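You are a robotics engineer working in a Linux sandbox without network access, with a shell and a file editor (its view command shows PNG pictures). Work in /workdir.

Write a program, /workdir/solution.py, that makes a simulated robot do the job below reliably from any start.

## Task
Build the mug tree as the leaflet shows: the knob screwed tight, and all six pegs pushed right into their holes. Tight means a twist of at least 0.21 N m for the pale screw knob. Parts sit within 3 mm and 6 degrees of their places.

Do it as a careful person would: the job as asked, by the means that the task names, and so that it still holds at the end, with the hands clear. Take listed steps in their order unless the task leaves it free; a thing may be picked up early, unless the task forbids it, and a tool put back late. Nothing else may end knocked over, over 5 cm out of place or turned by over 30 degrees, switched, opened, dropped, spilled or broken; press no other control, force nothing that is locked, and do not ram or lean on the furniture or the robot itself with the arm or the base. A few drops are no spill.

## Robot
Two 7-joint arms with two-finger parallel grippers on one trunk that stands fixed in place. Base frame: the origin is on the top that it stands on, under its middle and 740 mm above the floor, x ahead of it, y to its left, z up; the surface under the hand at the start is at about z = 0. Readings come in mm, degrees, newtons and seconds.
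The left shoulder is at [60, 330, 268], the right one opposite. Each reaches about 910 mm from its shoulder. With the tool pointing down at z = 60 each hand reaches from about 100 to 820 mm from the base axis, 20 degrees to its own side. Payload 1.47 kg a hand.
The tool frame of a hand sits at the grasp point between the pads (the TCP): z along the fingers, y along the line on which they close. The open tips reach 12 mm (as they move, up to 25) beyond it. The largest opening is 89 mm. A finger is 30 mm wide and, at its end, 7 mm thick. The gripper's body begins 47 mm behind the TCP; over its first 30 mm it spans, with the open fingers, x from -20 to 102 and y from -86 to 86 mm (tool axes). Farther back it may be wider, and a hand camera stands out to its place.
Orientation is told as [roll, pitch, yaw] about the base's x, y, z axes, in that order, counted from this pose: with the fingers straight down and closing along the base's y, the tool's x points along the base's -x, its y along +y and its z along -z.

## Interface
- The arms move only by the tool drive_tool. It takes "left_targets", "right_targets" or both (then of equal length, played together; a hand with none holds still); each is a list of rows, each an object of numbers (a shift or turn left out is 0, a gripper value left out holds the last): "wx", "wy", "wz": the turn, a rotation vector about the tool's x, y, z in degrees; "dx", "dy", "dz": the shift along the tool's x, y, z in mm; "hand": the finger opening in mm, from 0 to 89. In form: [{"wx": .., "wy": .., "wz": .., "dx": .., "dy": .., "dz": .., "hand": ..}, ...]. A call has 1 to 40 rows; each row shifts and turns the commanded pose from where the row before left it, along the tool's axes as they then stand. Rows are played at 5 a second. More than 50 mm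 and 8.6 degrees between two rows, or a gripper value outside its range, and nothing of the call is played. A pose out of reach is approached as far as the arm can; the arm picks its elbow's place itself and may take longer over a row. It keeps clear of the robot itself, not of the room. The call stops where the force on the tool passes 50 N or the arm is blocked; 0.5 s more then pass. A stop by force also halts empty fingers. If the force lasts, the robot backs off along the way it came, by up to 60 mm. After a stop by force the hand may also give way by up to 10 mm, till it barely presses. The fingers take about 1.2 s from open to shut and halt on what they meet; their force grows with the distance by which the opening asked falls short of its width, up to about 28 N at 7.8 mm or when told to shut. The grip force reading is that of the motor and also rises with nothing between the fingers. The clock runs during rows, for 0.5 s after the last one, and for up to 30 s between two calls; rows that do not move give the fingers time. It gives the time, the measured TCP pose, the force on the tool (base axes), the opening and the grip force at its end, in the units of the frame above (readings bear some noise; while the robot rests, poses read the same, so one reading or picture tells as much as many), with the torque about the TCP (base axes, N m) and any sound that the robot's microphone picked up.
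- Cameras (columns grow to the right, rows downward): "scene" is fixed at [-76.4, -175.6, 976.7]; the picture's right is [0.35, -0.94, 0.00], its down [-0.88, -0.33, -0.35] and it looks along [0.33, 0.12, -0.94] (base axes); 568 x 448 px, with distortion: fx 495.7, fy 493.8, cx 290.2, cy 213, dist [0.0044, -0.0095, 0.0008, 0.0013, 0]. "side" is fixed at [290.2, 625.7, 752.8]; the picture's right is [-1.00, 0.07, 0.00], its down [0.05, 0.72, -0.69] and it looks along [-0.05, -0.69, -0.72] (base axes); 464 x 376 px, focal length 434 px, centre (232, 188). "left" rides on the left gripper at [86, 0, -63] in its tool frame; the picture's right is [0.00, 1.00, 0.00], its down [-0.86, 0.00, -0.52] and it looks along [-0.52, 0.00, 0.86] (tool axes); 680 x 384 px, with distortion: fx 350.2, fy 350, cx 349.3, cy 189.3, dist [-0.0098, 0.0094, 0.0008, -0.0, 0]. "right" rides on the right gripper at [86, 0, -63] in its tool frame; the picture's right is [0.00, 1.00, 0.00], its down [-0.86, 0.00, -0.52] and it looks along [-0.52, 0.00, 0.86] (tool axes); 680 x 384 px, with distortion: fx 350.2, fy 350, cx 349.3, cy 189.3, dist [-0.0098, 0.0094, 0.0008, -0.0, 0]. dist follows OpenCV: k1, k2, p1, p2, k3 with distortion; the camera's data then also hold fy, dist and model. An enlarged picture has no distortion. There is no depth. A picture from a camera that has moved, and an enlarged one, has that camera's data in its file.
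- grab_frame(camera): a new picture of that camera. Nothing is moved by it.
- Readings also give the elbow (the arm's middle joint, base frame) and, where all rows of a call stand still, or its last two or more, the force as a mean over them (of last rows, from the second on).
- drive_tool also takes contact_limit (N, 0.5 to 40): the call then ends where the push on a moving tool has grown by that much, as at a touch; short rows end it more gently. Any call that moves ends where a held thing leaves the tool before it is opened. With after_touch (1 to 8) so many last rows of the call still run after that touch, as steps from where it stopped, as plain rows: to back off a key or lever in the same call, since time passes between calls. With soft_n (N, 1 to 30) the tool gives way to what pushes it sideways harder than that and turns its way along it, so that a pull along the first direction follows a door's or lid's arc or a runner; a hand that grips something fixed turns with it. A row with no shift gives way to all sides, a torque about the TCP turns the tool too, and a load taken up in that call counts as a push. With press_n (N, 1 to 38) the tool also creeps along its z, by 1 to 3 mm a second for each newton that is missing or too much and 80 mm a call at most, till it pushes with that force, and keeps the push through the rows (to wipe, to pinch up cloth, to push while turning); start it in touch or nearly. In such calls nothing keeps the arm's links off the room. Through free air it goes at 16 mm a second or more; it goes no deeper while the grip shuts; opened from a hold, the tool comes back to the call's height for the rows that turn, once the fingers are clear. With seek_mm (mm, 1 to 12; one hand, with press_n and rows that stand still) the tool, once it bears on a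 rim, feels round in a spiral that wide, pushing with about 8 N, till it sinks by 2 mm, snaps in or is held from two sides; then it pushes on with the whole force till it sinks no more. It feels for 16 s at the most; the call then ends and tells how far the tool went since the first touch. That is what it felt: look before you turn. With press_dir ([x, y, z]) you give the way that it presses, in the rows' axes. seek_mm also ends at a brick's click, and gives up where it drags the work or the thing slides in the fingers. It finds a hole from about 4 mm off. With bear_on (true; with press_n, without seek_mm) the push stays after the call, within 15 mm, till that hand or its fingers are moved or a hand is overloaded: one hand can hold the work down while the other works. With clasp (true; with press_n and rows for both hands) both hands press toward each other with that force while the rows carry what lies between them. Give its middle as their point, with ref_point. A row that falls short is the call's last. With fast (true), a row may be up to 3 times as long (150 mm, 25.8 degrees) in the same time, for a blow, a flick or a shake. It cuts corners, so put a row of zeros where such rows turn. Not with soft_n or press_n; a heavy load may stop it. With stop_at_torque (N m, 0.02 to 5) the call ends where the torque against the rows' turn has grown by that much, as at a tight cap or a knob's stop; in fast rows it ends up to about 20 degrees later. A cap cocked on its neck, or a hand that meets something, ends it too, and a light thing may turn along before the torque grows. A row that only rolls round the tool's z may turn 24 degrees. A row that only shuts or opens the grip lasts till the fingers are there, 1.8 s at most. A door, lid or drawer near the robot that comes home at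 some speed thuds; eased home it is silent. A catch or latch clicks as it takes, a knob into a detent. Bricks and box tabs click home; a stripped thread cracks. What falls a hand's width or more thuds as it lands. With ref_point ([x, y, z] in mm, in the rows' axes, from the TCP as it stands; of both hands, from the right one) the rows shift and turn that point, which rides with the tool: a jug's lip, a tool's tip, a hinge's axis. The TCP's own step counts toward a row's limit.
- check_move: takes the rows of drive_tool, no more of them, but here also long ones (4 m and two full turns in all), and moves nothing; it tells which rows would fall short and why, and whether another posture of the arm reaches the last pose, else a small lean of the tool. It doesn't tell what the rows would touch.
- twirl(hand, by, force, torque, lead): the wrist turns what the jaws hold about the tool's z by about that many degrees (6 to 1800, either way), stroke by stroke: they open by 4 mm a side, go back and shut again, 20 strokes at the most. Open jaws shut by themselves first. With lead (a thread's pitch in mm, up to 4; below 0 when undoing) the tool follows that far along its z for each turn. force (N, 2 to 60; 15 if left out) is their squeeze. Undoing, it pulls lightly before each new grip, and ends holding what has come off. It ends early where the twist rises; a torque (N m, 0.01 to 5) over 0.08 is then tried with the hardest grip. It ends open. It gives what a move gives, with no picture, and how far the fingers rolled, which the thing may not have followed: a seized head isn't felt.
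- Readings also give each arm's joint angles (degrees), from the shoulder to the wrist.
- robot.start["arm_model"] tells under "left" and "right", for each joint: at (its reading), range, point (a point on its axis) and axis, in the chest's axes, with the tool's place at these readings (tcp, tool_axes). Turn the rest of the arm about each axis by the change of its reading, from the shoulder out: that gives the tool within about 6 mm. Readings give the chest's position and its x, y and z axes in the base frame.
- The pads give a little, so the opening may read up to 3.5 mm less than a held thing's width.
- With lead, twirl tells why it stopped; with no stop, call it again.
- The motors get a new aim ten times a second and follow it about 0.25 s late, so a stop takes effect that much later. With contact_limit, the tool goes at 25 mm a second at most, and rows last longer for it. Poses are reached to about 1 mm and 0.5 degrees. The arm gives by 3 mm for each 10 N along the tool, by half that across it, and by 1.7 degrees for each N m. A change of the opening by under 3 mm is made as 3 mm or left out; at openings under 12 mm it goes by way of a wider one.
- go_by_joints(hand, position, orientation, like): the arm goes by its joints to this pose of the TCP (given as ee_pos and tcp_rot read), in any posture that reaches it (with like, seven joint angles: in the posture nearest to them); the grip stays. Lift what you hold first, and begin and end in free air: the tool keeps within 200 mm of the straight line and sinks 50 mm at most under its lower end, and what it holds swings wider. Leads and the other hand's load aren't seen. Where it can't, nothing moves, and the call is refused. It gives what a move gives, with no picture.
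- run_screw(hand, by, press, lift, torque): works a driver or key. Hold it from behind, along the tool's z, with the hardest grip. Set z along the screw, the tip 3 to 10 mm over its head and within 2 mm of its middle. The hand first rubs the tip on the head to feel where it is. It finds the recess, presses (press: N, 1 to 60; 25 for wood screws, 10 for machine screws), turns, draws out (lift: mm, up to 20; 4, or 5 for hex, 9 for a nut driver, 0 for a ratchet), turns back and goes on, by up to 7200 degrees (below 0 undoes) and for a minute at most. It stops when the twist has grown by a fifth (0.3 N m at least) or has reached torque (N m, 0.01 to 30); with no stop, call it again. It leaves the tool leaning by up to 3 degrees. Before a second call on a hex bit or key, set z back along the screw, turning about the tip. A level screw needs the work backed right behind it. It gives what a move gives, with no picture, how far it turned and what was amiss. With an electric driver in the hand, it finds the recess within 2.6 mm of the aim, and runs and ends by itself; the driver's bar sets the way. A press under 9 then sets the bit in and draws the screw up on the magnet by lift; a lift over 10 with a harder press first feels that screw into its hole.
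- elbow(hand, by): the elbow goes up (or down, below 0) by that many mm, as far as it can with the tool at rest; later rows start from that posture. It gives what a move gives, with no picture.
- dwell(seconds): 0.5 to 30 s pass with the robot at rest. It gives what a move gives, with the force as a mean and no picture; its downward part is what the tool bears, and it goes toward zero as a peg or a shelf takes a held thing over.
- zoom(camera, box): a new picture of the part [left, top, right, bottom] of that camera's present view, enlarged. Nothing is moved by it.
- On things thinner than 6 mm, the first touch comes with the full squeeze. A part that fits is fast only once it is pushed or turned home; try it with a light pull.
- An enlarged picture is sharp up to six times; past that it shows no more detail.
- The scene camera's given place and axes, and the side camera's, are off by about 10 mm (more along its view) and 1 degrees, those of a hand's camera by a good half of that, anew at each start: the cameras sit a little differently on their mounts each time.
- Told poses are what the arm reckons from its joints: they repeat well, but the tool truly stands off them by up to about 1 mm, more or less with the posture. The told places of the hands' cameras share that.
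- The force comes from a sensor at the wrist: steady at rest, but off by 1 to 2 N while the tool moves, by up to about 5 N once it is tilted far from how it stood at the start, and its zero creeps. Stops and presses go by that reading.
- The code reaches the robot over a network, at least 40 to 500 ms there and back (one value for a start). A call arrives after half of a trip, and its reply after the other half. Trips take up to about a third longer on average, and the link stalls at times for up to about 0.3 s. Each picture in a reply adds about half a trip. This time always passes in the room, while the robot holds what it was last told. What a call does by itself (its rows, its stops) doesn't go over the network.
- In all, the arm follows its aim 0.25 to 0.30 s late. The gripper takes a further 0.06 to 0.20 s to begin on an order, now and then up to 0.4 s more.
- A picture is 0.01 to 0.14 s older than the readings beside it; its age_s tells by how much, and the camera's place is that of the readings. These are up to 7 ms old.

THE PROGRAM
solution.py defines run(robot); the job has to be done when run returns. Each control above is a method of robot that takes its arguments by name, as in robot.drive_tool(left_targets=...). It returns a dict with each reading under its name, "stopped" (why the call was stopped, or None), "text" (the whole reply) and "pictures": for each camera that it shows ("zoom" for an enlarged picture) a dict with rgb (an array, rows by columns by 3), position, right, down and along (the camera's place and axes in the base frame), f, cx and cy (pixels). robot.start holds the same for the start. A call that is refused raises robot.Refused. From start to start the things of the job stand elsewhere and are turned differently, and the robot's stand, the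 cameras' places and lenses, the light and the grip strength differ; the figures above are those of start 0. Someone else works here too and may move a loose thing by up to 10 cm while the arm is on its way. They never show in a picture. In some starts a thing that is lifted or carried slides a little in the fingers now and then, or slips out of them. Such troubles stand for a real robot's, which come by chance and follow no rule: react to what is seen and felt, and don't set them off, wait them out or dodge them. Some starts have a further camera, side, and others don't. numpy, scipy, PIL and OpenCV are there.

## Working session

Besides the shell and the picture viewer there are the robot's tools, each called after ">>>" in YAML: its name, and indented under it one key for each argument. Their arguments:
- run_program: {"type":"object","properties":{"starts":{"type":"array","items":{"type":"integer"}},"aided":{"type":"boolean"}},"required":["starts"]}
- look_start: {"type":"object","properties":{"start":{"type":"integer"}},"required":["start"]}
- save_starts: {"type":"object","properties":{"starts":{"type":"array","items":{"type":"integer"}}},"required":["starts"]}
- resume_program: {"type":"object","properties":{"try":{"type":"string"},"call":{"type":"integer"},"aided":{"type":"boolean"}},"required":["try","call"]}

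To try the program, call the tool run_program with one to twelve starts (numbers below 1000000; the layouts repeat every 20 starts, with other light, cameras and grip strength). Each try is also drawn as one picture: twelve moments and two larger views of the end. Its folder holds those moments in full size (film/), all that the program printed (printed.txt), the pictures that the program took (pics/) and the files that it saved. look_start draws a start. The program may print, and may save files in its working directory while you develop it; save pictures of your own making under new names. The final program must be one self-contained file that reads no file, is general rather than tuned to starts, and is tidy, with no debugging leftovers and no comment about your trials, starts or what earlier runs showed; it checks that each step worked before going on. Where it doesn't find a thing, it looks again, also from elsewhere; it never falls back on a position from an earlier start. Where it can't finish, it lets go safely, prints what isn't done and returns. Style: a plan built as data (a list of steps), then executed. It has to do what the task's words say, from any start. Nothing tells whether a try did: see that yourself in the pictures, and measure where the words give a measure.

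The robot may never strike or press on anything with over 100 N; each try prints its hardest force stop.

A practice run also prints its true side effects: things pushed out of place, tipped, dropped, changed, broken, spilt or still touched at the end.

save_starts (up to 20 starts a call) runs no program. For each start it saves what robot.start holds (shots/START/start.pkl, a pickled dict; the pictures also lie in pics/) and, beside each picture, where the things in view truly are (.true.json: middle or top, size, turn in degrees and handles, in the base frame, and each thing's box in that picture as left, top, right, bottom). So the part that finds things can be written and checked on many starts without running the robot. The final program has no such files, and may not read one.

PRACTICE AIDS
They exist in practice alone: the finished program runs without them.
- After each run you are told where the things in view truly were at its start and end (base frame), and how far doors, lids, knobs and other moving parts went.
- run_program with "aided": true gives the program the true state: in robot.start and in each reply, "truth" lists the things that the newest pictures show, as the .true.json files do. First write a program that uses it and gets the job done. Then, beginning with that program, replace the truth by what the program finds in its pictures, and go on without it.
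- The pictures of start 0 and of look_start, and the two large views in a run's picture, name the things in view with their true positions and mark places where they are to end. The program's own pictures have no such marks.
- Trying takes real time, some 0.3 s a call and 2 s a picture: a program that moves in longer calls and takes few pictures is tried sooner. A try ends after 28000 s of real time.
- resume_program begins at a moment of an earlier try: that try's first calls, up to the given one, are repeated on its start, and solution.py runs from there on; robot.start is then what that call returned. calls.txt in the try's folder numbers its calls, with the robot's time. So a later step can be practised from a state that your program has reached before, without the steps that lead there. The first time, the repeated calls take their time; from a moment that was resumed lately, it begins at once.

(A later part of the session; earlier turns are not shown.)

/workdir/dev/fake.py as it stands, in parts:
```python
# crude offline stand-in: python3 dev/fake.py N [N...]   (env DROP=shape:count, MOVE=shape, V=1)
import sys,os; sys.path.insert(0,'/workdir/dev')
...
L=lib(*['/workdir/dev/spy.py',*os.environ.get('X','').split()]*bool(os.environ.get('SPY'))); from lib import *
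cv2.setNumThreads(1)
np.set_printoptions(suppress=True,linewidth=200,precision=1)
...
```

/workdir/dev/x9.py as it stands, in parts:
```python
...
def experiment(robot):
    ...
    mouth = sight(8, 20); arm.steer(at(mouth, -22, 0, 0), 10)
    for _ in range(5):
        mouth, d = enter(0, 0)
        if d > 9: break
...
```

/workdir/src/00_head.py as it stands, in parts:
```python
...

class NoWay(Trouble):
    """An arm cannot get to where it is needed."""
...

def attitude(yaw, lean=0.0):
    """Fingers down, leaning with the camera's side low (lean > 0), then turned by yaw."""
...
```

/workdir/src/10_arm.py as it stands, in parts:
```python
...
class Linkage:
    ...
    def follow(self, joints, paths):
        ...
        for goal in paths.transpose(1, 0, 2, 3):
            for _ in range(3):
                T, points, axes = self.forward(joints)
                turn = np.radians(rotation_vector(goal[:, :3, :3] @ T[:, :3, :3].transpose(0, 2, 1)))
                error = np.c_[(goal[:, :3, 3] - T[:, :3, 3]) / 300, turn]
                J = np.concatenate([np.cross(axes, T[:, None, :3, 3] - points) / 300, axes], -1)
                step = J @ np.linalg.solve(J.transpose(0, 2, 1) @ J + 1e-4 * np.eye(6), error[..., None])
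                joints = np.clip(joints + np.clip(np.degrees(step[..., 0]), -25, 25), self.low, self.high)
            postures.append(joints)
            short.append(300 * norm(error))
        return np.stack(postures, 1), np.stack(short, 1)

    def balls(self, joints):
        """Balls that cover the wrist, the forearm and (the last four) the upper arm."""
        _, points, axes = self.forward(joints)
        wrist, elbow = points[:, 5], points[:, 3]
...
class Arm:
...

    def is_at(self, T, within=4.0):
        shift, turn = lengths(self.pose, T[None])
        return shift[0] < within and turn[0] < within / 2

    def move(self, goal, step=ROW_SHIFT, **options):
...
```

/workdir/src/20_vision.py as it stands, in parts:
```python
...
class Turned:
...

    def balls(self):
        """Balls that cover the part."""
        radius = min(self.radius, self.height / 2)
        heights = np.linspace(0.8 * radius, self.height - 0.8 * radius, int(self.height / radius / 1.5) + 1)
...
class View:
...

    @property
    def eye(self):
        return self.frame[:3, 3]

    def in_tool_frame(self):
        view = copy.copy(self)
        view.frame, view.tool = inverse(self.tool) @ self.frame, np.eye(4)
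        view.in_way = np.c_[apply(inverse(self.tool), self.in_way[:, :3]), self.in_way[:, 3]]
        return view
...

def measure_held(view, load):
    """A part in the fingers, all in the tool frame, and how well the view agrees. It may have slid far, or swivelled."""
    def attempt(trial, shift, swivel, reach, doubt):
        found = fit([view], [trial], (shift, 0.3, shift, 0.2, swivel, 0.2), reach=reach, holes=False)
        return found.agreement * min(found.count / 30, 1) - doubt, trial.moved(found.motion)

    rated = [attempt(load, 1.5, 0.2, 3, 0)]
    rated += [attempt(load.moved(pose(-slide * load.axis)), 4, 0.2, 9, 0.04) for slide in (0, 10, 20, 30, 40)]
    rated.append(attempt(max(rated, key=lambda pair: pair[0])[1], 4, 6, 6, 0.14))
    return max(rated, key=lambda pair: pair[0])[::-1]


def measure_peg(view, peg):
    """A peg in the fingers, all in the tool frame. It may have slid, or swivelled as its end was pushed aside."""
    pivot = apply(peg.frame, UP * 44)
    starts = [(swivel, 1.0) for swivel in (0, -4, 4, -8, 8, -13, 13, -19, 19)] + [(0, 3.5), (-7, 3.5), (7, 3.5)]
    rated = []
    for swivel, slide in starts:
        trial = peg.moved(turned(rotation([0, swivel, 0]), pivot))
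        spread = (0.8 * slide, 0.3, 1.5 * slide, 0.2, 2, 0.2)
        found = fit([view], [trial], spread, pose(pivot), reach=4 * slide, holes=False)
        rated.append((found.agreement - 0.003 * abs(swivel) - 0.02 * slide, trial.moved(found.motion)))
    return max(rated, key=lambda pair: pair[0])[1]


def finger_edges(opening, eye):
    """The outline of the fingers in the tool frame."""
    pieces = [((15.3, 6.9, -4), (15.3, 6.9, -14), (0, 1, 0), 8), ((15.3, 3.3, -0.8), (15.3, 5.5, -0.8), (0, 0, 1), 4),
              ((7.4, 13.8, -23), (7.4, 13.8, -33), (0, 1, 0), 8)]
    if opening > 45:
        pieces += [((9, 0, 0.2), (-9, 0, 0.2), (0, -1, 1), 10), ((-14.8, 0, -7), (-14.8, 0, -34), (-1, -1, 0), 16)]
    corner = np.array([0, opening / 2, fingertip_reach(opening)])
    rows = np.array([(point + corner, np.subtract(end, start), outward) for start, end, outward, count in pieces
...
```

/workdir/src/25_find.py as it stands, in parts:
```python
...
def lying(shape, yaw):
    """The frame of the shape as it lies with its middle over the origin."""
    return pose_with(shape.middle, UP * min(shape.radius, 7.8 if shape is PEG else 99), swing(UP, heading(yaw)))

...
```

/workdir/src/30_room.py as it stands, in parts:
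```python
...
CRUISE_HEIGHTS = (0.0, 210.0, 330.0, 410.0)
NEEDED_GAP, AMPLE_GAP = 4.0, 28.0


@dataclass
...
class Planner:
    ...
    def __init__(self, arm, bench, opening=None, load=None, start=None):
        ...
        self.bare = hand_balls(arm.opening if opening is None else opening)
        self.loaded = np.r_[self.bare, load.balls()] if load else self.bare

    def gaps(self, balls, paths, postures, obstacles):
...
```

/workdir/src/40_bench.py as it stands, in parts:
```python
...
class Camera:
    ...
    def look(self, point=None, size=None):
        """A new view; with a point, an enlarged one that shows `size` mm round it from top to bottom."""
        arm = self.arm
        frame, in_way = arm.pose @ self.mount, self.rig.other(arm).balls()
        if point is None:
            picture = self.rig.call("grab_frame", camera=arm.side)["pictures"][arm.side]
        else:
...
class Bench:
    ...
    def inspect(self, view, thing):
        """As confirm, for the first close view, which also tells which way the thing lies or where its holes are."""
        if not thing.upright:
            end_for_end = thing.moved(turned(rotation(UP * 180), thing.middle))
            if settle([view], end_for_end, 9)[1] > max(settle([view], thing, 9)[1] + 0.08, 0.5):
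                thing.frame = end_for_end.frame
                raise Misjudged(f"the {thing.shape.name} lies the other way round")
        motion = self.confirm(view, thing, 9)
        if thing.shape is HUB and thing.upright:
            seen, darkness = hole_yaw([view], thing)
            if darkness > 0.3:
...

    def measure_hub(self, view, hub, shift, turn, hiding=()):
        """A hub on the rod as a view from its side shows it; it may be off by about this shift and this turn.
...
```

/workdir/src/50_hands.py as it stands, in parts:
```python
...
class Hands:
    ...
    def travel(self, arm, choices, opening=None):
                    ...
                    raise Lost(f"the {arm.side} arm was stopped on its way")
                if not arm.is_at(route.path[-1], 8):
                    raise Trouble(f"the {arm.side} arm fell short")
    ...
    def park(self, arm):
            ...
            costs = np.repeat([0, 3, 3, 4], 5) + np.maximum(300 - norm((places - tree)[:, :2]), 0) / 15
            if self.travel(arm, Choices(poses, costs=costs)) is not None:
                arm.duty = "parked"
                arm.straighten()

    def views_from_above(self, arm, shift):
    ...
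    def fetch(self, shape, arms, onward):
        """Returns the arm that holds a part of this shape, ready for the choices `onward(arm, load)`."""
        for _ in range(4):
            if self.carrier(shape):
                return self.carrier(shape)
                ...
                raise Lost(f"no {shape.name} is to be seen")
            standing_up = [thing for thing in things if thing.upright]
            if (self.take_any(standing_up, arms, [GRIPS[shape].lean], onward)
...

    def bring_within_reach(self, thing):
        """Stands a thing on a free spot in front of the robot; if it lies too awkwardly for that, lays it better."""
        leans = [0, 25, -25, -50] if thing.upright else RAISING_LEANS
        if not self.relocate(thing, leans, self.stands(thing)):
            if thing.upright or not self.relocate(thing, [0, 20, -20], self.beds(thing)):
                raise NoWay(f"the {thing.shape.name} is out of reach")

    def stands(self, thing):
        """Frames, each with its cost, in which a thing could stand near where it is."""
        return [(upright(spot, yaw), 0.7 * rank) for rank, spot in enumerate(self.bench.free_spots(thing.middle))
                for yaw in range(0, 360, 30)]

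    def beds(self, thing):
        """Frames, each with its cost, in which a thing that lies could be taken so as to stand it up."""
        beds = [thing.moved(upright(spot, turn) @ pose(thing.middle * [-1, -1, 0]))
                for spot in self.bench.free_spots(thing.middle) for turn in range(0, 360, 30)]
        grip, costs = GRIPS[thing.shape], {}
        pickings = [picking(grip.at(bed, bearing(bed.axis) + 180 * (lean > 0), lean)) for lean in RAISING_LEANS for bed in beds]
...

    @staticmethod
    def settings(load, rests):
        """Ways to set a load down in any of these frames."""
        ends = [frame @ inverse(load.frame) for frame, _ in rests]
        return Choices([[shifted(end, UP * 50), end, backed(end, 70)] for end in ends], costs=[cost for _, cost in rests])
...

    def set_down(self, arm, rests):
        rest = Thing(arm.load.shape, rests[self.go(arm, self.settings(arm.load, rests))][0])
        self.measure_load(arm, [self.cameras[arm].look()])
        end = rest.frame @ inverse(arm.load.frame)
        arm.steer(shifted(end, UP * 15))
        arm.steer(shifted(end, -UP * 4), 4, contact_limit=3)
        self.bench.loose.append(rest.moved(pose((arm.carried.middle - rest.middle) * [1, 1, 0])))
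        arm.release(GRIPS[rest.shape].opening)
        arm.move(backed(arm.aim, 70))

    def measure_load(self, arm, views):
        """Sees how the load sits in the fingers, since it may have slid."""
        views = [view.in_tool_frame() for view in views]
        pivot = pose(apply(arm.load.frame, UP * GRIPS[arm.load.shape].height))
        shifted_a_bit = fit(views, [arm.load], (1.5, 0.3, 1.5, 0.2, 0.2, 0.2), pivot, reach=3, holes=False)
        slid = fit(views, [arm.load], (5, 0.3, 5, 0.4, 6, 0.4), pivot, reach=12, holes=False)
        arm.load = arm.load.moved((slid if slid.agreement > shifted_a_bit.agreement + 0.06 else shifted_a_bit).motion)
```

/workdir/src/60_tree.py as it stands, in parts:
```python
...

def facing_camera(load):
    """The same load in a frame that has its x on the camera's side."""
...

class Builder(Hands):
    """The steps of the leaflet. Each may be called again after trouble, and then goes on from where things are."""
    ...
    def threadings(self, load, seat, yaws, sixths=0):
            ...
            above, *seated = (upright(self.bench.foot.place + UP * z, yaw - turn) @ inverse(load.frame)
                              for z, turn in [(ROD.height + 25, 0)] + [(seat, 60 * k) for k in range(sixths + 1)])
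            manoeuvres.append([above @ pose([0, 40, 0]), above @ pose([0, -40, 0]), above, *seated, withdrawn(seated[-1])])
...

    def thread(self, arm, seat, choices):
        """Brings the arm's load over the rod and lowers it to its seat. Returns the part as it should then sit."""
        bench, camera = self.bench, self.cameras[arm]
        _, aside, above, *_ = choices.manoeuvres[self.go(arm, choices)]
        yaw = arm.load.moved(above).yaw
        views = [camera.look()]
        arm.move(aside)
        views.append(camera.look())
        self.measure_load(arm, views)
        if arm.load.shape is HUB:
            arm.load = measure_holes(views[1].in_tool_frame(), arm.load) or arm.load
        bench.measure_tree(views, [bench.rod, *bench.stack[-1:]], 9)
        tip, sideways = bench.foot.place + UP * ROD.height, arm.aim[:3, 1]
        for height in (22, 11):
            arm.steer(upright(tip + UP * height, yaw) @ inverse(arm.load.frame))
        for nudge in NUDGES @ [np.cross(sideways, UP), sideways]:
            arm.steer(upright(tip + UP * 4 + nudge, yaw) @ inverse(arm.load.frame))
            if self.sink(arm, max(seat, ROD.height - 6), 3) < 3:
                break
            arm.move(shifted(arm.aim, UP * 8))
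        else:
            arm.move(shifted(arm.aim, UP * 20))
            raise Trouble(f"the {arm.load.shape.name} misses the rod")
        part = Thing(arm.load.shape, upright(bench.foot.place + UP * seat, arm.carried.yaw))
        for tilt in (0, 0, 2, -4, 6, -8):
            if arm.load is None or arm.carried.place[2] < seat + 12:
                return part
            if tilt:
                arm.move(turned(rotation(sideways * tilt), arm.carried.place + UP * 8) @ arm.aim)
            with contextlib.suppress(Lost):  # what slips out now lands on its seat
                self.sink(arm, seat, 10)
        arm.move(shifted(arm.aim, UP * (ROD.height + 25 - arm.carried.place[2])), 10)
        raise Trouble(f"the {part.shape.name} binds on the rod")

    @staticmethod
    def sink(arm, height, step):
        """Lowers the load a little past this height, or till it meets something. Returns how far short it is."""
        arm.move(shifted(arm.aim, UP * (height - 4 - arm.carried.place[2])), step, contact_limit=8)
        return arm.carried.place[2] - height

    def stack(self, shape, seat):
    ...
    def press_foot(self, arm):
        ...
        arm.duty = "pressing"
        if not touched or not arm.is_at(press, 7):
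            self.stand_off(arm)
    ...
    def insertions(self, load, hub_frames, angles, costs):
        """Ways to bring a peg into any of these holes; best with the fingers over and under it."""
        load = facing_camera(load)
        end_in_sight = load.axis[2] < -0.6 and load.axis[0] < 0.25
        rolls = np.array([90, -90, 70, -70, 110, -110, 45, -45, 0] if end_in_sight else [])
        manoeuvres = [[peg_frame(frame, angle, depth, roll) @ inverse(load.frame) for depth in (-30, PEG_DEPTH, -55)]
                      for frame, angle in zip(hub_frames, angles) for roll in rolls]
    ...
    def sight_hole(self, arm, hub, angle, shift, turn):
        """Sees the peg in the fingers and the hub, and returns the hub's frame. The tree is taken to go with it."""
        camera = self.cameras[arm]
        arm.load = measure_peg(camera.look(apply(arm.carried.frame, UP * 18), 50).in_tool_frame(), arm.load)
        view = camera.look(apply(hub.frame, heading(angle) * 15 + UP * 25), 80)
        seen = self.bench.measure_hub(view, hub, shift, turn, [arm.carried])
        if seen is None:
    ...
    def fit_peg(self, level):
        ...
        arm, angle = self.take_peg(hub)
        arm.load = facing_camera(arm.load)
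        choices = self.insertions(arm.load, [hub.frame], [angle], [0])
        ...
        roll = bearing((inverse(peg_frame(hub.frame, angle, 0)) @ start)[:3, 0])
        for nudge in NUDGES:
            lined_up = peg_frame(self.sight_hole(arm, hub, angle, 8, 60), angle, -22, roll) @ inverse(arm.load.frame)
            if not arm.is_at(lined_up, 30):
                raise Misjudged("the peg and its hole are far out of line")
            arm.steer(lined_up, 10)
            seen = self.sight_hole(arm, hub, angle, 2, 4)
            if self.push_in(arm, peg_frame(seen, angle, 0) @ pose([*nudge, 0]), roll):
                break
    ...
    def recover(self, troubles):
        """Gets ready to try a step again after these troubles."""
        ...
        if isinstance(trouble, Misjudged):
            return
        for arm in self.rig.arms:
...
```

```bash
cd /workdir; cat > /tmp/e1.py <<'EOF'
import sys; sys.path.insert(0,'dev')
from ed import *
sub('src/00_head.py','''class NoWay(Trouble):''','''class Misheld(Trouble):
    """A part has shifted in the fingers past telling how."""


class NoWay(Trouble):''')
sub('src/20_vision.py','''    rated += [attempt(load.moved(pose(-slide * load.axis)), 4, 0.2, 9, 0.04) for slide in (0, 10, 20, 30, 40)]''',
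'''    outward = load.axis * np.sign(load.axis[2])
    rated += [attempt(load.moved(pose(slide * outward)), 4, 0.2, 9, 0.04) for slide in (0, 10, 20, 30, 40)]''')
sub('src/20_vision.py','''    @property
    def middle(self):
        return apply(self.frame, self.shape.middle)
''','''    @property
    def upside_down(self):
        return self.axis[2] < -0.9

    @property
    def middle(self):
        return apply(self.frame, self.shape.middle)
''')
sub('src/20_vision.py','''    def balls(self):
        balls = self.shape.balls()
''','''    def end_for_end(self):
        return Thing(self.shape, self.frame @ turned(rotation([180, 0, 0]), self.shape.middle))

    def facing_camera(self):
        """The same load in a frame that has its x on the camera's side."""
        return Thing(self.shape, self.frame @ upright(0, bearing(CAMERA_PLACE @ self.frame[:3, :3])))

    def balls(self):
        balls = self.shape.balls()
''')
cut('src/60_tree.py','def facing_camera(load):','class Builder','')
sub('src/60_tree.py','load = facing_camera(load)','load = load.facing_camera()')
sub('src/60_tree.py','arm.load = facing_camera(arm.load)','arm.load = arm.load.facing_camera()')
sub('src/25_find.py','''    """The frame of the shape as it lies with its middle over the origin."""
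    return pose_with(shape.middle, UP * min(shape.radius, 7.8 if shape is PEG else 99), swing(UP, heading(yaw)))''',
'''    """The frame of the shape as it lies with its middle over the origin and its x up."""
    R = np.c_[UP, heading(yaw - 90), heading(yaw)]
    return pose_with(shape.middle, UP * (7.8 if shape is PEG else shape.radius), R)''')
sub('src/40_bench.py','''        """As confirm, for the first close view, which also tells which way the thing lies or where its holes are."""
        if not thing.upright:
            end_for_end = thing.moved(turned(rotation(UP * 180), thing.middle))
            if settle([view], end_for_end, 9)[1] > max(settle([view], thing, 9)[1] + 0.08, 0.5):
                thing.frame = end_for_end.frame
                raise Misjudged(f"the {thing.shape.name} lies the other way round")
        motion = self.confirm(view, thing, 9)
        if thing.shape is HUB and thing.upright:
''','''        """As confirm, for the first close view, which also tells which end is which and where a hub's holes are."""
        def rating(trial):
            trial, agreement = settle([view], trial, 9)
            return agreement + (hole_yaw([view], trial)[1] if trial.shape is HUB else 0)

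        if thing.shape is HUB or not thing.upright:
            if rating(thing.end_for_end()) > max(rating(thing) + 0.1, 0.5):
                thing.frame = thing.end_for_end().frame
                raise Misjudged(f"the {thing.shape.name} is the other way round")
        motion = self.confirm(view, thing, 9)
        if thing.shape is HUB and thing.axis[2] > 0.9:
''')
EOF
python3 /tmp/e1.py; grep -n "swing(\|across(" src/*.py; cat dev/ed.py; cat dev/off.py | head -40
```

```text
src/00_head.py:80:def swing(a, b):
src/00_head.py:82:    return rotation(unit(np.cross(a, b) + 1e-9 * across(a)) * angle_between(a, b))
src/00_head.py:85:def across(v):
def sub(f, a, b, n=1):
    s=open(f).read(); assert s.count(a)>=1, (f,a); assert n!=1 or s.count(a)==1,(f,a,s.count(a)); open(f,'w').write(s.replace(a,b))
def cut(f, a, b, new):
    s=open(f).read(); i=s.index(a); j=s.index(b,i) if b else len(s); open(f,'w').write(s[:i]+new+s[j:])
import sys,pickle,glob,json,time
sys.path.insert(0,'/workdir/dev')
def lib(*extra):
    g={'__name__':'lib'}; import types; m=types.ModuleType('lib'); sys.modules['lib']=m
    src=''.join(open(f).read() for f in sorted(glob.glob('/workdir/src/*.py'))+list(extra))
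    open('/tmp/lib_src.py','w').write(src)
    exec(compile(src,'/tmp/lib_src.py','exec'),m.__dict__); return m
class Fake:
    class Refused(Exception): pass
    def __init__(s,n): s.start=pickle.load(open(f'/workdir/shots/{n}/start.pkl','rb'))
def P(f): return pickle.load(open(f,'rb'))
```

```bash
cd /workdir; cat > /tmp/e2.py <<'EOF'
import sys; sys.path.insert(0,'dev')
from ed import *
s=open('src/00_head.py').read(); i=s.index('def swing(a, b):'); j=s.index('def attitude(')
open('dev/extra_geo.py','w').write(s[i:j]); open('src/00_head.py','w').write(s[:i]+s[j:])
sub('dev/fake.py',"cv2.setNumThreads(1)","cv2.setNumThreads(1); exec(open('/workdir/dev/extra_geo.py').read())")

# planner: room for a load that slides
sub('src/30_room.py','''NEEDED_GAP, AMPLE_GAP = 4.0, 28.0
''','''NEEDED_GAP, AMPLE_GAP = 4.0, 28.0
SAG = 25.0  # how far a load may slide down unnoticed on its way
''')
sub('src/30_room.py','''        self.loaded = np.r_[self.bare, load.balls()] if load else self.bare
''','''        self.loaded = self.bare
        if load:
            self.loaded = np.r_[self.bare, load.balls(), load.moved(pose(-SAG * self.start[2, :3])).balls()]
''')

# parking
sub('src/50_hands.py','''            if self.travel(arm, Choices(poses, costs=costs)) is not None:
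                arm.duty = "parked"
                arm.straighten()
''','''            for _ in range(3):
                if self.travel(arm, Choices(poses, costs=costs)) is not None:
                    arm.duty = "parked"
                    return arm.straighten()
                if self.travel(arm, self.sidesteps(arm)) is None:
                    return

    @staticmethod
    def sidesteps(arm):
        """Short moves that may free an arm which finds no way: toward its shoulder, back and up."""
        ways = [unit(arm.linkage.shoulder - arm.aim[:3, 3]), -arm.aim[:3, 2], UP]
        return Choices([[shifted(arm.aim, 90 * unit(a + b))] * 2
                        for a, b in itertools.combinations_with_replacement(ways, 2)])
''')
sub('src/50_hands.py','''        for _ in range(4):
            if self.carrier(shape):''','''        for _ in range(5):
            if self.carrier(shape):''')
sub('src/50_hands.py','''standing_up = [thing for thing in things if thing.upright]''','''standing_up = [thing for thing in things if thing.upright and not thing.upside_down]''')
cut('src/50_hands.py','    def bring_within_reach(','    def stands(','''    def bring_within_reach(self, thing):
        """Stands a thing on a free spot in front of the robot; if that takes two moves, lays it ready for the second."""
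        if thing.upside_down:
            moves = [(RAISING_LEANS, self.beds)]
        elif thing.upright:
            moves = [([0, 25, -25, -50], self.stands)]
        else:
            moves = [(RAISING_LEANS, self.stands), ([0, 20, -20], self.beds)]
        if not any(self.relocate(thing, leans, rests(thing)) for leans, rests in moves):
            raise NoWay(f"the {thing.shape.name} is out of reach")

''')
sub('src/50_hands.py','''        """Frames, each with its cost, in which a thing that lies could be taken so as to stand it up."""
        beds = [thing.moved(upright(spot, turn) @ pose(thing.middle * [-1, -1, 0]))
                for spot in self.bench.free_spots(thing.middle) for turn in range(0, 360, 30)]
''','''        """Frames, each with its cost, in which a thing could lie and be taken so as to stand it up."""
        beds = [Thing(thing.shape, shifted(lying(thing.shape, yaw), spot))
                for spot in self.bench.free_spots(thing.middle) for yaw in range(0, 360, 30)]
''')
sub('src/50_hands.py','''        ends = [frame @ inverse(load.frame) for frame, _ in rests]''','''        ends = [frame @ inverse(load.facing_camera().frame) for frame, _ in rests]''')
cut('src/50_hands.py','    def set_down(',None,'''    def set_down(self, arm, rests):
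        rest = Thing(arm.load.shape, rests[self.go(arm, self.settings(arm.load, rests))][0])
        with contextlib.suppress(Misheld):
            self.measure_load(arm)
        end = rest.frame @ inverse(arm.load.facing_camera().frame)
        arm.steer(shifted(end, UP * 15), contact_limit=6)
        arm.steer(shifted(end, -UP * 4), 4, contact_limit=3)
        self.bench.loose.append(rest.moved(pose((arm.carried.middle - rest.middle) * [1, 1, 0])))
        arm.release(GRIPS[rest.shape].opening)
        arm.move(backed(arm.aim, 70))

    def measure_load(self, arm):
        """Sees how the load sits in the fingers, since it may have slid. Returns the view."""
        view = self.cameras[arm].look()
        load, agreement = measure_held(view.in_tool_frame(), arm.load)
        if agreement < 0.45:
            raise Misheld(f"the {load.shape.name} is not in the fingers as it was")
        arm.load = load
        return view
''')

cut('src/60_tree.py','    def thread(self','    @staticmethod\n    def sink(','''    def thread(self, arm, seat, choices):
        """Brings the arm's load over the rod and lowers it to its seat. Returns the part as it should then sit."""
        yaw = self.sight_rod(arm, choices)
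        sideways = arm.aim[:3, 1]

        def over_tip(offset):
            return upright(self.bench.foot.place + UP * ROD.height + offset, yaw) @ inverse(arm.load.frame)

        arm.steer(over_tip(UP * 22))
        arm.steer(over_tip(UP * 11), contact_limit=8)
        for nudge in NUDGES @ [np.cross(sideways, UP), sideways]:
            arm.steer(over_tip(UP * 4 + nudge), contact_limit=8)
            if self.sink(arm, max(seat, ROD.height - 6), 3) < 3:
                break
            arm.move(shifted(arm.aim, UP * 8))
            self.measure_load(arm)
        else:
            arm.move(shifted(arm.aim, UP * 20))
            raise Trouble(f"the {arm.load.shape.name} misses the rod")
        part = Thing(arm.load.shape, upright(self.bench.foot.place + UP * seat, arm.carried.yaw))
        for tilt in (0, 0, 2, -4, 6, -8):
            if arm.load is None or arm.carried.place[2] < seat + 12:
                return part
            if tilt:
                arm.move(turned(rotation(sideways * tilt), arm.carried.place + UP * 8) @ arm.aim)
            with contextlib.suppress(Lost, Misheld):  # what slips out now lands on its seat
                if self.sink(arm, seat, 10) >= 12:
                    self.measure_load(arm)
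        arm.move(shifted(arm.aim, UP * (ROD.height + SAG - arm.carried.place[2])), 10)
        raise Trouble(f"the {part.shape.name} binds on the rod")

    def sight_rod(self, arm, choices):
        """Takes the load to the rod and sees both of them from two sides. Returns the yaw that the load is to have."""
        bench = self.bench
        _, aside, above, *_ = choices.manoeuvres[self.go(arm, choices)]
        yaw = arm.load.moved(above).yaw
        views = [self.measure_load(arm)]
        sag = ROD.height + SAG - arm.carried.place[2]
        for goal in (arm.aim, aside):
            arm.move(shifted(goal, UP * sag))
        views.append(self.measure_load(arm))
        if arm.load.shape is HUB and bench.hubs:
            arm.load = measure_holes(views[1].in_tool_frame(), arm.load, 15) or arm.load
        bench.measure_tree(views, [bench.rod, *bench.stack[-1:]], 9)
        return yaw

''')
sub('src/60_tree.py','[(ROD.height + 25, 0)]','[(ROD.height + SAG, 0)]')
sub('src/60_tree.py','for depth in (-30, PEG_DEPTH, -55)]','for depth in (-52, PEG_DEPTH, -55)]')
sub('src/60_tree.py','''            if not arm.is_at(lined_up, 30):''','''            if not arm.is_at(lined_up, 60, 15):''')
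sub('src/10_arm.py','''    def is_at(self, T, within=4.0):
        shift, turn = lengths(self.pose, T[None])
        return shift[0] < within and turn[0] < within / 2
''','''    def is_at(self, T, shift=4.0, turn=2.0):
        return bool((np.ravel(lengths(self.pose, T[None])) < (shift, turn)).all())
''')
sub('src/50_hands.py','arm.is_at(route.path[-1], 8)','arm.is_at(route.path[-1], 8, 4)')
sub('src/60_tree.py','arm.is_at(press, 7)','arm.is_at(press, 7, 4)')
sub('src/60_tree.py','''        trouble, dead_ends = troubles[-1], sum(isinstance(trouble, NoWay) for trouble in troubles)
        if isinstance(trouble, Misjudged):
            return
        for arm in self.rig.arms:
            self.stand_off(arm)
        if isinstance(trouble, NoWay):
            self.swapped ^= len(self.bench.stack) == 5
            if dead_ends > 1:
                self.empty_hands()
        if isinstance(trouble, Lost):
            self.survey()
''','''        trouble = troubles[-1]
        again = sum(type(other) is type(trouble) for other in troubles) > 1
        if isinstance(trouble, Misjudged):
            return
        for arm in self.rig.arms:
            self.stand_off(arm)
        if isinstance(trouble, NoWay):
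            self.swapped ^= len(self.bench.stack) == 5
        if isinstance(trouble, Lost):
            self.survey()
        elif again or isinstance(trouble, Misheld):
            self.empty_hands()
''')
sub('src/70_plan.py','TRIES = 8','TRIES = 12')
EOF
python3 /tmp/e2.py; grep -n "is_at" src/*.py; grep -h "measure_peg" runs/020_start44/log.txt | head -14 | cut -c1-170
```

```text
src/10_arm.py:193:            on_course = pushing or self.is_at(part[-1])
src/10_arm.py:199:    def is_at(self, T, shift=4.0, turn=2.0):
src/50_hands.py:74:                if not arm.is_at(route.path[-1], 8, 4):
src/50_hands.py:176:            if blocked and not arm.is_at(grasp):
src/60_tree.py:184:        if arm.steer(grasp, contact_limit=5) and not arm.is_at(grasp):
src/60_tree.py:200:        if not touched or not arm.is_at(press, 7, 4):
src/60_tree.py:353:            if not arm.is_at(lined_up, 60, 15):
 442.2    fit#64 fit_peg>sight_hole>measure_peg v[41] ['peg'] d[ 0.4 -0.1 -0.2] r[ 0.1  0.8 -0. ] -> [-2.2 -0.2 65.6] yaw0.1 ag1.00 n52
 442.2    fit#65 fit_peg>sight_hole>measure_peg v[41] ['peg'] d[ 0.3 -0.1 -0.3] r[ 0.1  4.6  0. ] -> [-2.2 -0.2 65.5] yaw0.1 ag1.00 n52
 442.2    fit#66 fit_peg>sight_hole>measure_peg v[41] ['peg'] d[ 0.5 -0.2 -0.2] r[ 0.1 -3.  -0. ] -> [-2.2 -0.2 65.6] yaw0.1 ag1.00 n53
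 442.2    fit#67 fit_peg>sight_hole>measure_peg v[41] ['peg'] d[ 0.3 -0.1 -0.4] r[ 0.1  8.4  0. ] -> [-2.2 -0.1 65.4] yaw0.1 ag1.00 n53
 442.2    fit#68 fit_peg>sight_hole>measure_peg v[41] ['peg'] d[-0.3 -0.1  0.1] r[-0.  -2.9  0. ] -> [ 0.1 -0.  65.8] yaw0.1 ag0.76 n56
 442.2    fit#69 fit_peg>sight_hole>measure_peg v[41] ['peg'] d[ 0.8 -0.2  1.4] r[ 0.1  4.7  0. ] -> [-8.5 -0.1 66.8] yaw0.1 ag0.60 n50
 442.2    fit#70 fit_peg>sight_hole>measure_peg v[41] ['peg'] d[-0.4 -0.1 -1.3] r[ 0.1 -0.7 -0. ] -> [ 5.6 -0.1 63.5] yaw0.1 ag0.57 n58
 442.2    fit#71 fit_peg>sight_hole>measure_peg v[41] ['peg'] d[ 0.2 -0.1  0.8] r[ 0.   1.8  0. ] -> [-15.9  -0.1  64.7] yaw0.1 ag0.67 n46
 442.2    fit#72 fit_peg>sight_hole>measure_peg v[41] ['peg'] d[-0.5 -0.1 -2. ] r[ 0.1  0.9 -0. ] -> [11.3 -0.1 61.1] yaw0.1 ag0.48 n57
 442.2    fit#73 fit_peg>sight_hole>measure_peg v[41] ['peg'] d[ 0.9 -0.1 -0.8] r[ 0.1  0.6 -0. ] -> [-1.9 -0.1 65.1] yaw0.1 ag1.00 n52
 442.2    fit#74 fit_peg>sight_hole>measure_peg v[41] ['peg'] d[ 2.4 -0.  -2.2] r[ 0.2  4.3  0. ] -> [-2.7 -0.1 63.6] yaw0.1 ag0.91 n50
 442.2    fit#75 fit_peg>sight_hole>measure_peg v[41] ['peg'] d[-1.  -0.1 -1.5] r[ 0.1 -2.6 -0. ] -> [-1.1 -0.1 64.2] yaw0.1 ag0.91 n53
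 444.5    fit#80 fit_peg>sight_hole>measure_peg v[43] ['peg'] d[ 0.2  0.  -0.3] r[ 0.  -0.1 -0. ] -> [-2.1 -0.1 65.3] yaw0.1 ag0.96 n54
 444.5    fit#81 fit_peg>sight_hole>measure_peg v[43] ['peg'] d[ 0.1  0.1 -0.3] r[ 0.   3.7  0. ] -> [-2.1 -0.1 65.3] yaw0.1 ag0.96 n54
```

```bash
cd /workdir; cat > dev/t26.py <<'EOF'
# coarse peg slides on real zooms
import sys,re; sys.path.insert(0,'/workdir/dev')
from vf import *
np.set_printoptions(precision=1,sign=' ')
for run in sorted(glob.glob('/workdir/runs/0*')):
    if not os.path.exists(run+'/fits.pkl') or not re.search(sys.argv[1],run): continue
    seen=set()
    for line in open(run+'/log.txt'):
        m=re.search(r"fit#(\d+) (\S*measure_peg) v\[([\d, ]+)\]",line)
        if not m or m.group(3) in seen: continue
        seen.add(m.group(3))
        if len(seen)%3!=1: continue
        f=F(run,int(m.group(1))); load=f['things'][0]; v=f['views'][0]; true=measure_peg(v,load)
        t0=time.time(); res=[measure_held(v,true.moved(pose(s*true.axis))) for s in (0,6,15,27)]
        print(os.path.basename(run)[:11],v.n,true.place,'|',' '.join('%s%.0f/%.2f'%(r.place-true.place,angle_between(r.axis,true.axis),a) for r,a in res),'%.1fs'%((time.time()-t0)/4))
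EOF
python3 dev/t26.py '020|019'
```

```text
019_start10 13 [-2.5  0.1 65.9] | [ 0.2  0.  -0.2]0/1.00 [ 1.4  0.  -2.2]0/1.00 [ 0.4  0.  -0.6]0/0.96 [ 0.5  0.  -0.7]0/0.96 0.1s
019_start28 13 [-1.8  0.  65.8] | [ 0.2  0.  -0.3]0/1.00 [ 1.4  0.1 -2.3]0/1.00 [ 0.4  0.  -0.6]0/0.96 [ 0.5  0.  -0.7]0/0.96 0.1s
019_start28 22 [-0.6  0.  66.5] | [-0.  -0.   0.1]0/1.00 [ 1.2  0.  -2. ]0/1.00 [ 0.1 -0.  -0.1]0/0.96 [ 0.1 -0.  -0.2]0/0.96 0.1s
019_start28 28 [-0.1 -0.1 67.1] | [-0.1 -0.   0.1]0/1.00 [ 1.2  0.  -1.9]0/1.00 [ 0.1 -0.  -0.1]0/0.96 [ 0.1 -0.  -0.2]0/0.96 0.1s
019_start28 34 [-0.  -0.1 67.2] | [-0.   0.   0.1]0/1.00 [ 1.1  0.  -1.9]0/1.00 [ 0.1  0.  -0.2]0/0.96 [ 0.2  0.  -0.3]0/0.96 0.1s
019_start28 40 [ 2.  -0.  67.3] | [-0.1 -0.   0.1]0/1.00 [ 0.1 -0.  -0.2]0/0.96 [ 0.1 -0.  -0.1]0/0.96 [ 0.1 -0.  -0.2]0/0.96 0.1s
019_start28 46 [  2.    0.1  67.3] | [ 0. -0.  0.]0/1.00 [ 1.1  0.  -1.8]0/1.00 [ 0.1 -0.  -0.2]0/0.96 [ 0.2 -0.  -0.3]0/0.96 0.1s
019_start5 13 [-1.6  0.4 65.3] | [ 0.3  0.  -0.5]0/1.00 [ 1.9  0.1 -2.8]0/0.98 [ 0.8  0.  -1.1]0/0.96 [ 0.8  0.  -1.1]0/0.96 0.1s
019_start5 19 [  7.    0.1  61.2] | [ 0.4 -0.  -0.6]0/1.00 [ 0.5 -0.  -0.8]0/0.96 [ 0.8 -0.  -1.2]0/0.96 [ 0.8 -0.  -1.3]0/0.96 0.1s
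019_start8 13 [-1.3  0.2 65.5] | [ 0.2 -0.  -0.2]0/0.96 [ 1.5 -0.  -2.4]0/0.98 [ 0.1 -0.  -0.1]0/0.94 [ 0.2 -0.  -0.2]0/0.92 0.1s
019_start8 22 [ 0.3 -0.1 67.4] | [ 0.1 -0.  -0.1]0/0.96 [ 1.2 -0.  -1.9]0/0.98 [-0. -0.  0.]0/0.94 [ 0. -0. -0.]0/0.94 0.1s
019_start8 28 [  2.    0.4  67.3] | [-0.   0.   0.1]0/1.00 [ 0.1  0.  -0.1]0/0.96 [ 0.   0.  -0.1]0/0.96 [ 0.1  0.  -0.1]0/0.96 0.1s
019_start8 34 [  1.2   0.3  67.3] | [ 0.  0. -0.]0/1.00 [ 0.1  0.  -0.2]0/0.96 [ 0.1  0.  -0.2]0/0.96 [ 0.2  0.  -0.2]0/0.96 0.1s
019_start8 40 [  0.6   0.4  67.5] | [-0.1  0.   0.1]0/1.00 [ 1.  -0.  -1.6]0/0.98 [ 0.   0.  -0.1]0/0.96 [-0.1  0.   0.2]0/0.96 0.1s
019_start8 46 [-1.4  0.3 67.4] | [ 0.  0. -0.]0/1.00 [ 1.1 -0.  -1.8]0/1.00 [ 0.1  0.  -0.2]0/0.96 [-0.1  0.   0.1]0/0.96 0.1s
020_start44 41 [-2.2 -0.2 65.6] | [ 0.2 -0.  -0.3]0/1.00 [ 1.1  0.1 -1.7]0/0.98 [ 0.4  0.  -0.6]0/0.96 [ 0.4  0.  -0.7]0/0.96 0.1s
020_start44 51 [-1.3  0.4 64.4] | [ 0.1  0.  -0.2]0/1.00 [ 1.   0.1 -1.6]0/1.00 [ 0.3  0.  -0.5]0/0.96 [ 0.4  0.  -0.6]0/0.96 0.1s
020_start44 62 [-0.9  0.4 64.5] | [ 0.  0. -0.]0/1.00 [ 0.2  0.  -0.3]0/0.96 [ 0.1  0.  -0.2]0/0.96 [ 0.2  0.  -0.3]0/0.96 0.1s
020_start44 72 [-0.3  0.5 64.6] | [ 0.2  0.1 -0.4]0/0.98 [ 1.1  0.1 -1.8]0/0.98 [-0.1  0.   0.1]0/0.94 [ 0.5  0.1 -0.9]0/0.94 0.1s
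020_start44 83 [  2.    0.   68.6] | [ 0.   0.  -0.1]0/0.97 [ 1.   0.1 -1.8]0/0.96 [ 0.2  0.  -0.3]0/0.92 [-0.  0.  0.]0/0.93 0.1s
020_start44 103 [  1.    0.4  64.4] | [ 0.2  0.  -0.3]0/0.98 [ 1.1  0.1 -1.9]0/1.00 [ 0.3  0.  -0.6]0/0.96 [ 0.4  0.  -0.6]0/0.96 0.1s
```

```bash
cd /workdir; cat > /tmp/e3.py <<'EOF'
import sys; sys.path.insert(0,'dev')
from ed import *
cut('src/20_vision.py','def measure_held(','def finger_edges','''def measure_held(view, load):
    """A part in the fingers, all in the tool frame, and how well the view agrees. It may have slid far, or swivelled."""
    def attempt(trial, shift, swivel, reach, doubt):
        found = fit([view], [trial], (shift, 0.3, shift, 0.2, swivel, 0.2), reach=reach, holes=False)
        return trial.moved(found.motion), found.agreement * min(found.count / 30, 1) - doubt

    outward = load.axis * np.sign(load.axis[2])
    rated = [attempt(load, 1.5, 0.2, 3, 0)]
    rated += [attempt(load.moved(pose(slide * outward)), 4, 0.2, 9, 0.04) for slide in (0, 10, 20, 30, 40)]
    slid = max(rated, key=lambda pair: pair[1])[0]
    if load.shape is PEG:
        rated = swivelled_pegs(view, load) + swivelled_pegs(view, slid)
    else:
        rated.append(attempt(slid, 4, 6, 6, 0.14))
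    return max(rated, key=lambda pair: pair[1])


def swivelled_pegs(view, peg):
    """Rated guesses at a peg that may have swivelled between the fingertips as its end was pushed aside."""
    pivot = peg.place + peg.axis * ((UP * (fingertip_reach(view.opening) - 2) - peg.place) @ peg.axis)
    starts = [(swivel, 1.0) for swivel in (0, -4, 4, -8, 8, -13, 13, -19, 19)] + [(0, 3.5), (-7, 3.5), (7, 3.5)]
    rated = []
    for swivel, slide in starts:
        trial = peg.moved(turned(rotation([0, swivel, 0]), pivot))
        spread = (0.8 * slide, 0.3, 1.5 * slide, 0.2, 2, 0.2)
        found = fit([view], [trial], spread, pose(pivot), reach=4 * slide, holes=False)
        doubt = 0.003 * abs(swivel) + 0.02 * slide
        rated.append((trial.moved(found.motion), found.agreement * min(found.count / 30, 1) - doubt))
    return rated


''')
sub('src/50_hands.py','''    def measure_load(self, arm):
        """Sees how the load sits in the fingers, since it may have slid. Returns the view."""
        view = self.cameras[arm].look()
''','''    def measure_load(self, arm, size=None):
        """Sees how the load sits in the fingers, enlarged to `size` round its lower end if given. Returns the view."""
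        view = self.cameras[arm].look(apply(arm.carried.frame, UP * 18), size)
''')
sub('src/40_bench.py','''        """A new view; with a point, an enlarged one that shows `size` mm round it from top to bottom."""''','''        """A new view; with a size, an enlarged one that shows so many mm round the point from top to bottom."""''')
sub('src/40_bench.py','''        if point is None:
            picture''','''        if size is None:
            picture''')
sub('src/60_tree.py','''        """Sees the peg in the fingers and the hub, and returns the hub's frame. The tree is taken to go with it."""
        camera = self.cameras[arm]
        arm.load = measure_peg(camera.look(apply(arm.carried.frame, UP * 18), 50).in_tool_frame(), arm.load)
        view = camera.look(apply(hub.frame, heading(angle) * 15 + UP * 25), 80)
''','''        """Sees the hub past the peg in the fingers, and returns its frame. The tree is taken to go with it."""
        view = self.cameras[arm].look(apply(hub.frame, heading(angle) * 15 + UP * 25), 80)
''')
sub('src/60_tree.py','''        for nudge in NUDGES:
            lined_up =''','''        for nudge in NUDGES:
            self.measure_load(arm, 100)
            lined_up =''')
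sub('src/60_tree.py','''            arm.steer(lined_up, 10)
''','''            arm.steer(lined_up, 10)
            self.measure_load(arm, 50)
''')
EOF
python3 /tmp/e3.py; sed -i 's/true=measure_peg(v,load)/true=measure_held(v,load)[0]/' dev/t26.py; python3 dev/t26.py '020|019_start(5|8)'
```

```text
019_start5 13 [-1.6  0.4 65.3] | [ 0.2  0.  -0.3]0/0.98 [ 1.1  0.1 -1.7]0/0.98 [ 0.7  0.1 -1. ]0/0.98 [ 0.7  0.1 -1. ]0/0.98 0.4s
019_start5 19 [  7.    0.1  61.3] | [ 0.3 -0.  -0.5]0/0.98 [ 0.6 -0.  -0.9]0/0.98 [ 0.7 -0.  -1.1]0/0.98 [ 0.8 -0.  -1.2]0/0.98 0.4s
019_start8 13 [-1.3  0.2 65.5] | [ 0.1 -0.  -0.2]0/0.96 [ 0.8 -0.  -1.3]1/0.96 [ 0.2 -0.  -0.3]0/0.96 [ 0.2 -0.  -0.3]0/0.96 0.4s
019_start8 22 [ 0.3 -0.1 67.3] | [ 0.1 -0.  -0.1]0/0.95 [ 0.5 -0.  -0.9]0/0.97 [ 0. -0. -0.]0/0.94 [ 0.1 -0.  -0. ]0/0.94 0.4s
019_start8 28 [  2.    0.4  67.3] | [-0.   0.   0.1]0/0.98 [-0.  0.  0.]0/0.98 [-0.   0.   0.1]0/0.98 [-0.  0.  0.]0/0.98 0.4s
019_start8 34 [  1.5   0.3  66.7] | [-0.1  0.   0.3]0/0.98 [-0.1  0.   0.3]0/0.98 [-0.2  0.   0.4]0/0.98 [-0.3  0.   0.5]0/0.98 0.4s
019_start8 40 [  0.6   0.4  67.5] | [-0.1  0.   0.1]0/0.98 [ 0.4  0.  -0.7]0/0.98 [-0.   0.   0.1]0/0.98 [-0.1  0.   0.2]0/0.98 0.4s
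019_start8 46 [-1.4  0.3 67.4] | [ 0.  0. -0.]0/0.98 [ 0.5  0.  -0.9]0/0.98 [ 0.1  0.  -0.2]0/0.98 [-0.  0.  0.]0/0.98 0.4s
020_start44 41 [-2.2 -0.2 65.6] | [ 0.1 -0.  -0.2]0/0.98 [ 0.6  0.  -1.1]0/0.98 [ 0.3  0.  -0.6]0/0.98 [ 0.4  0.  -0.6]0/0.98 0.4s
020_start44 51 [-1.3  0.4 64.4] | [ 0.1  0.  -0.2]0/0.98 [ 0.6  0.1 -1. ]0/0.98 [ 0.2  0.1 -0.3]0/0.98 [ 0.2  0.1 -0.4]0/0.98 0.4s
020_start44 62 [-0.9  0.4 64.5] | [-0.  0.  0.]0/0.98 [ 0.6  0.  -1.1]0/0.98 [ 0.  0. -0.]0/0.98 [ 0.  0. -0.]0/0.98 0.4s
020_start44 72 [-0.3  0.5 64.6] | [ 0.2  0.  -0.3]0/0.96 [ 0.8  0.1 -1.4]0/0.94 [ 0.1  0.1 -0.2]0/0.96 [ 0.4  0.1 -0.7]0/0.96 0.4s
020_start44 83 [  2.    0.   68.6] | [ 0.  0. -0.]0/0.95 [ 0.7  0.1 -1.3]0/0.94 [ 0.1  0.  -0.1]0/0.95 [ 0.   0.  -0.1]0/0.94 0.4s
020_start44 103 [  1.    0.4  64.4] | [ 0.2  0.  -0.3]0/0.97 [ 0.6  0.1 -1.1]0/0.96 [ 0.3  0.  -0.4]0/0.98 [ 0.3  0.  -0.5]0/0.98 0.4s
```

```bash
cd /workdir; cat > /tmp/e4.py <<'EOF'
import sys; sys.path.insert(0,'dev')
from ed import *
sub('src/40_bench.py','''    def measure_hub(self''','''    def measure_turn(self, view):
        """Turns the tree to where a view from above shows its pegs, if it does."""
        rated = []
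        for turn in (0, -7, 7, -14, 14) if self.pegs else ():
            guess = turned(rotation(UP * turn), self.foot.place)
            pegs = [peg.moved(guess) for peg in self.pegs]
            found = fit([view], pegs, (0.7, 0.7, 0, 0, 0, 3), self.foot.frame, self.stack, 3, holes=False)
            rated.append((found.agreement * min(found.count / 40, 1), bearing((found.motion @ guess)[:3, 0])))
        agreement, turn = max(rated, default=(0, 0))
        if agreement > 0.6:
            self.move_tree(turned(rotation(UP * turn), self.foot.place))

    def measure_hub(self''')
EOF
python3 /tmp/e4.py; cat > dev/t27.py <<'EOF'
import sys,re; sys.path.insert(0,'/workdir/dev')
from vf import *
run=rd(sys.argv[1])
for line in open(run+'/log.txt'):
    m=re.search(r"fit#(\d+) turn_tree>over_knob>measure_tree v\[(\d+)\]",line)
    if not m: continue
    f=F(run,int(m.group(1))); v=f['views'][0]; out=[]
    for e in (0,-10,5,16):
        b=Bench.__new__(Bench); allp=[t.moved(f['motion']) for t in f['things']+f['hiding']]
        b.foot=[t for t in allp if t.shape is FOOT][0]; b.rod=[t for t in allp if t.shape is ROD][0]; b.pegs=[t for t in allp if t.shape is PEG]; b.stack=[t for t in allp if t.shape not in(PEG,FOOT,ROD)]
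        y=b.foot.yaw; b.move_tree(turned(rotation(UP*e),b.foot.place)); b.measure_turn(v); out.append(round(wrap(b.foot.yaw-y),1))
    print(v.n,len(b.pegs),out)
EOF
python3 dev/t27.py 020_start44
```

```text
38 0 [np.float64(0.0), np.float64(-10.0), np.float64(5.0), np.float64(16.0)]
46 1 [np.float64(1.3), np.float64(1.2), np.float64(1.2), np.float64(1.3)]
54 2 [np.float64(0.7), np.float64(0.7), np.float64(-0.9), np.float64(0.7)]
59 2 [np.float64(0.2), np.float64(-2.1), np.float64(-2.1), np.float64(0.8)]
69 3 [np.float64(-0.1), np.float64(2.8), np.float64(5.0), np.float64(0.8)]
77 4 [np.float64(0.1), np.float64(-10.0), np.float64(5.0), np.float64(16.0)]
82 4 [np.float64(-0.3), np.float64(-10.0), np.float64(5.0), np.float64(-0.3)]
88 5 [np.float64(-0.4), np.float64(-10.0), np.float64(-1.4), np.float64(16.0)]
97 5 [np.float64(0.0), np.float64(-10.0), np.float64(5.0), np.float64(17.1)]
102 5 [np.float64(-0.1), np.float64(-10.0), np.float64(5.0), np.float64(16.0)]
```

```bash
cd /workdir; cat > /tmp/t.py <<'EOF'
import sys,re; sys.path.insert(0,'/workdir/dev')
from vf import *
run=rd('020_start44'); ims=[]
for line in open(run+'/log.txt'):
    m=re.search(r"fit#(\d+) turn_tree>over_knob>measure_tree v\[(\d+)\]",line)
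    if not m or int(m.group(2)) not in (59,69,77,88): continue
    f=F(run,int(m.group(1))); v=f['views'][0]; allp=[t.moved(f['motion']) for t in f['things']+f['hiding']]
    pegs=[t for t in allp if t.shape is PEG]; st=[t for t in allp if t.shape not in(PEG,FOOT,ROD)]
    im=img(v); e=visible_edges(v,pegs,st,holes=False); dots(im,v,e.points,(0,255,0)); ims.append(im); g=fit([v],pegs,(.7,.7,0,0,0,3),upright(st[0].place*[1,1,0]),st,3,holes=False); print(v.n,g.agreement,g.count)
show(ims,2)
EOF
python3 /tmp/t.py
```

```text
59 0.7295861840248108 243
69 0.6360123157501221 225
77 0.7224565148353577 272
88 0.7109735608100891 330
```

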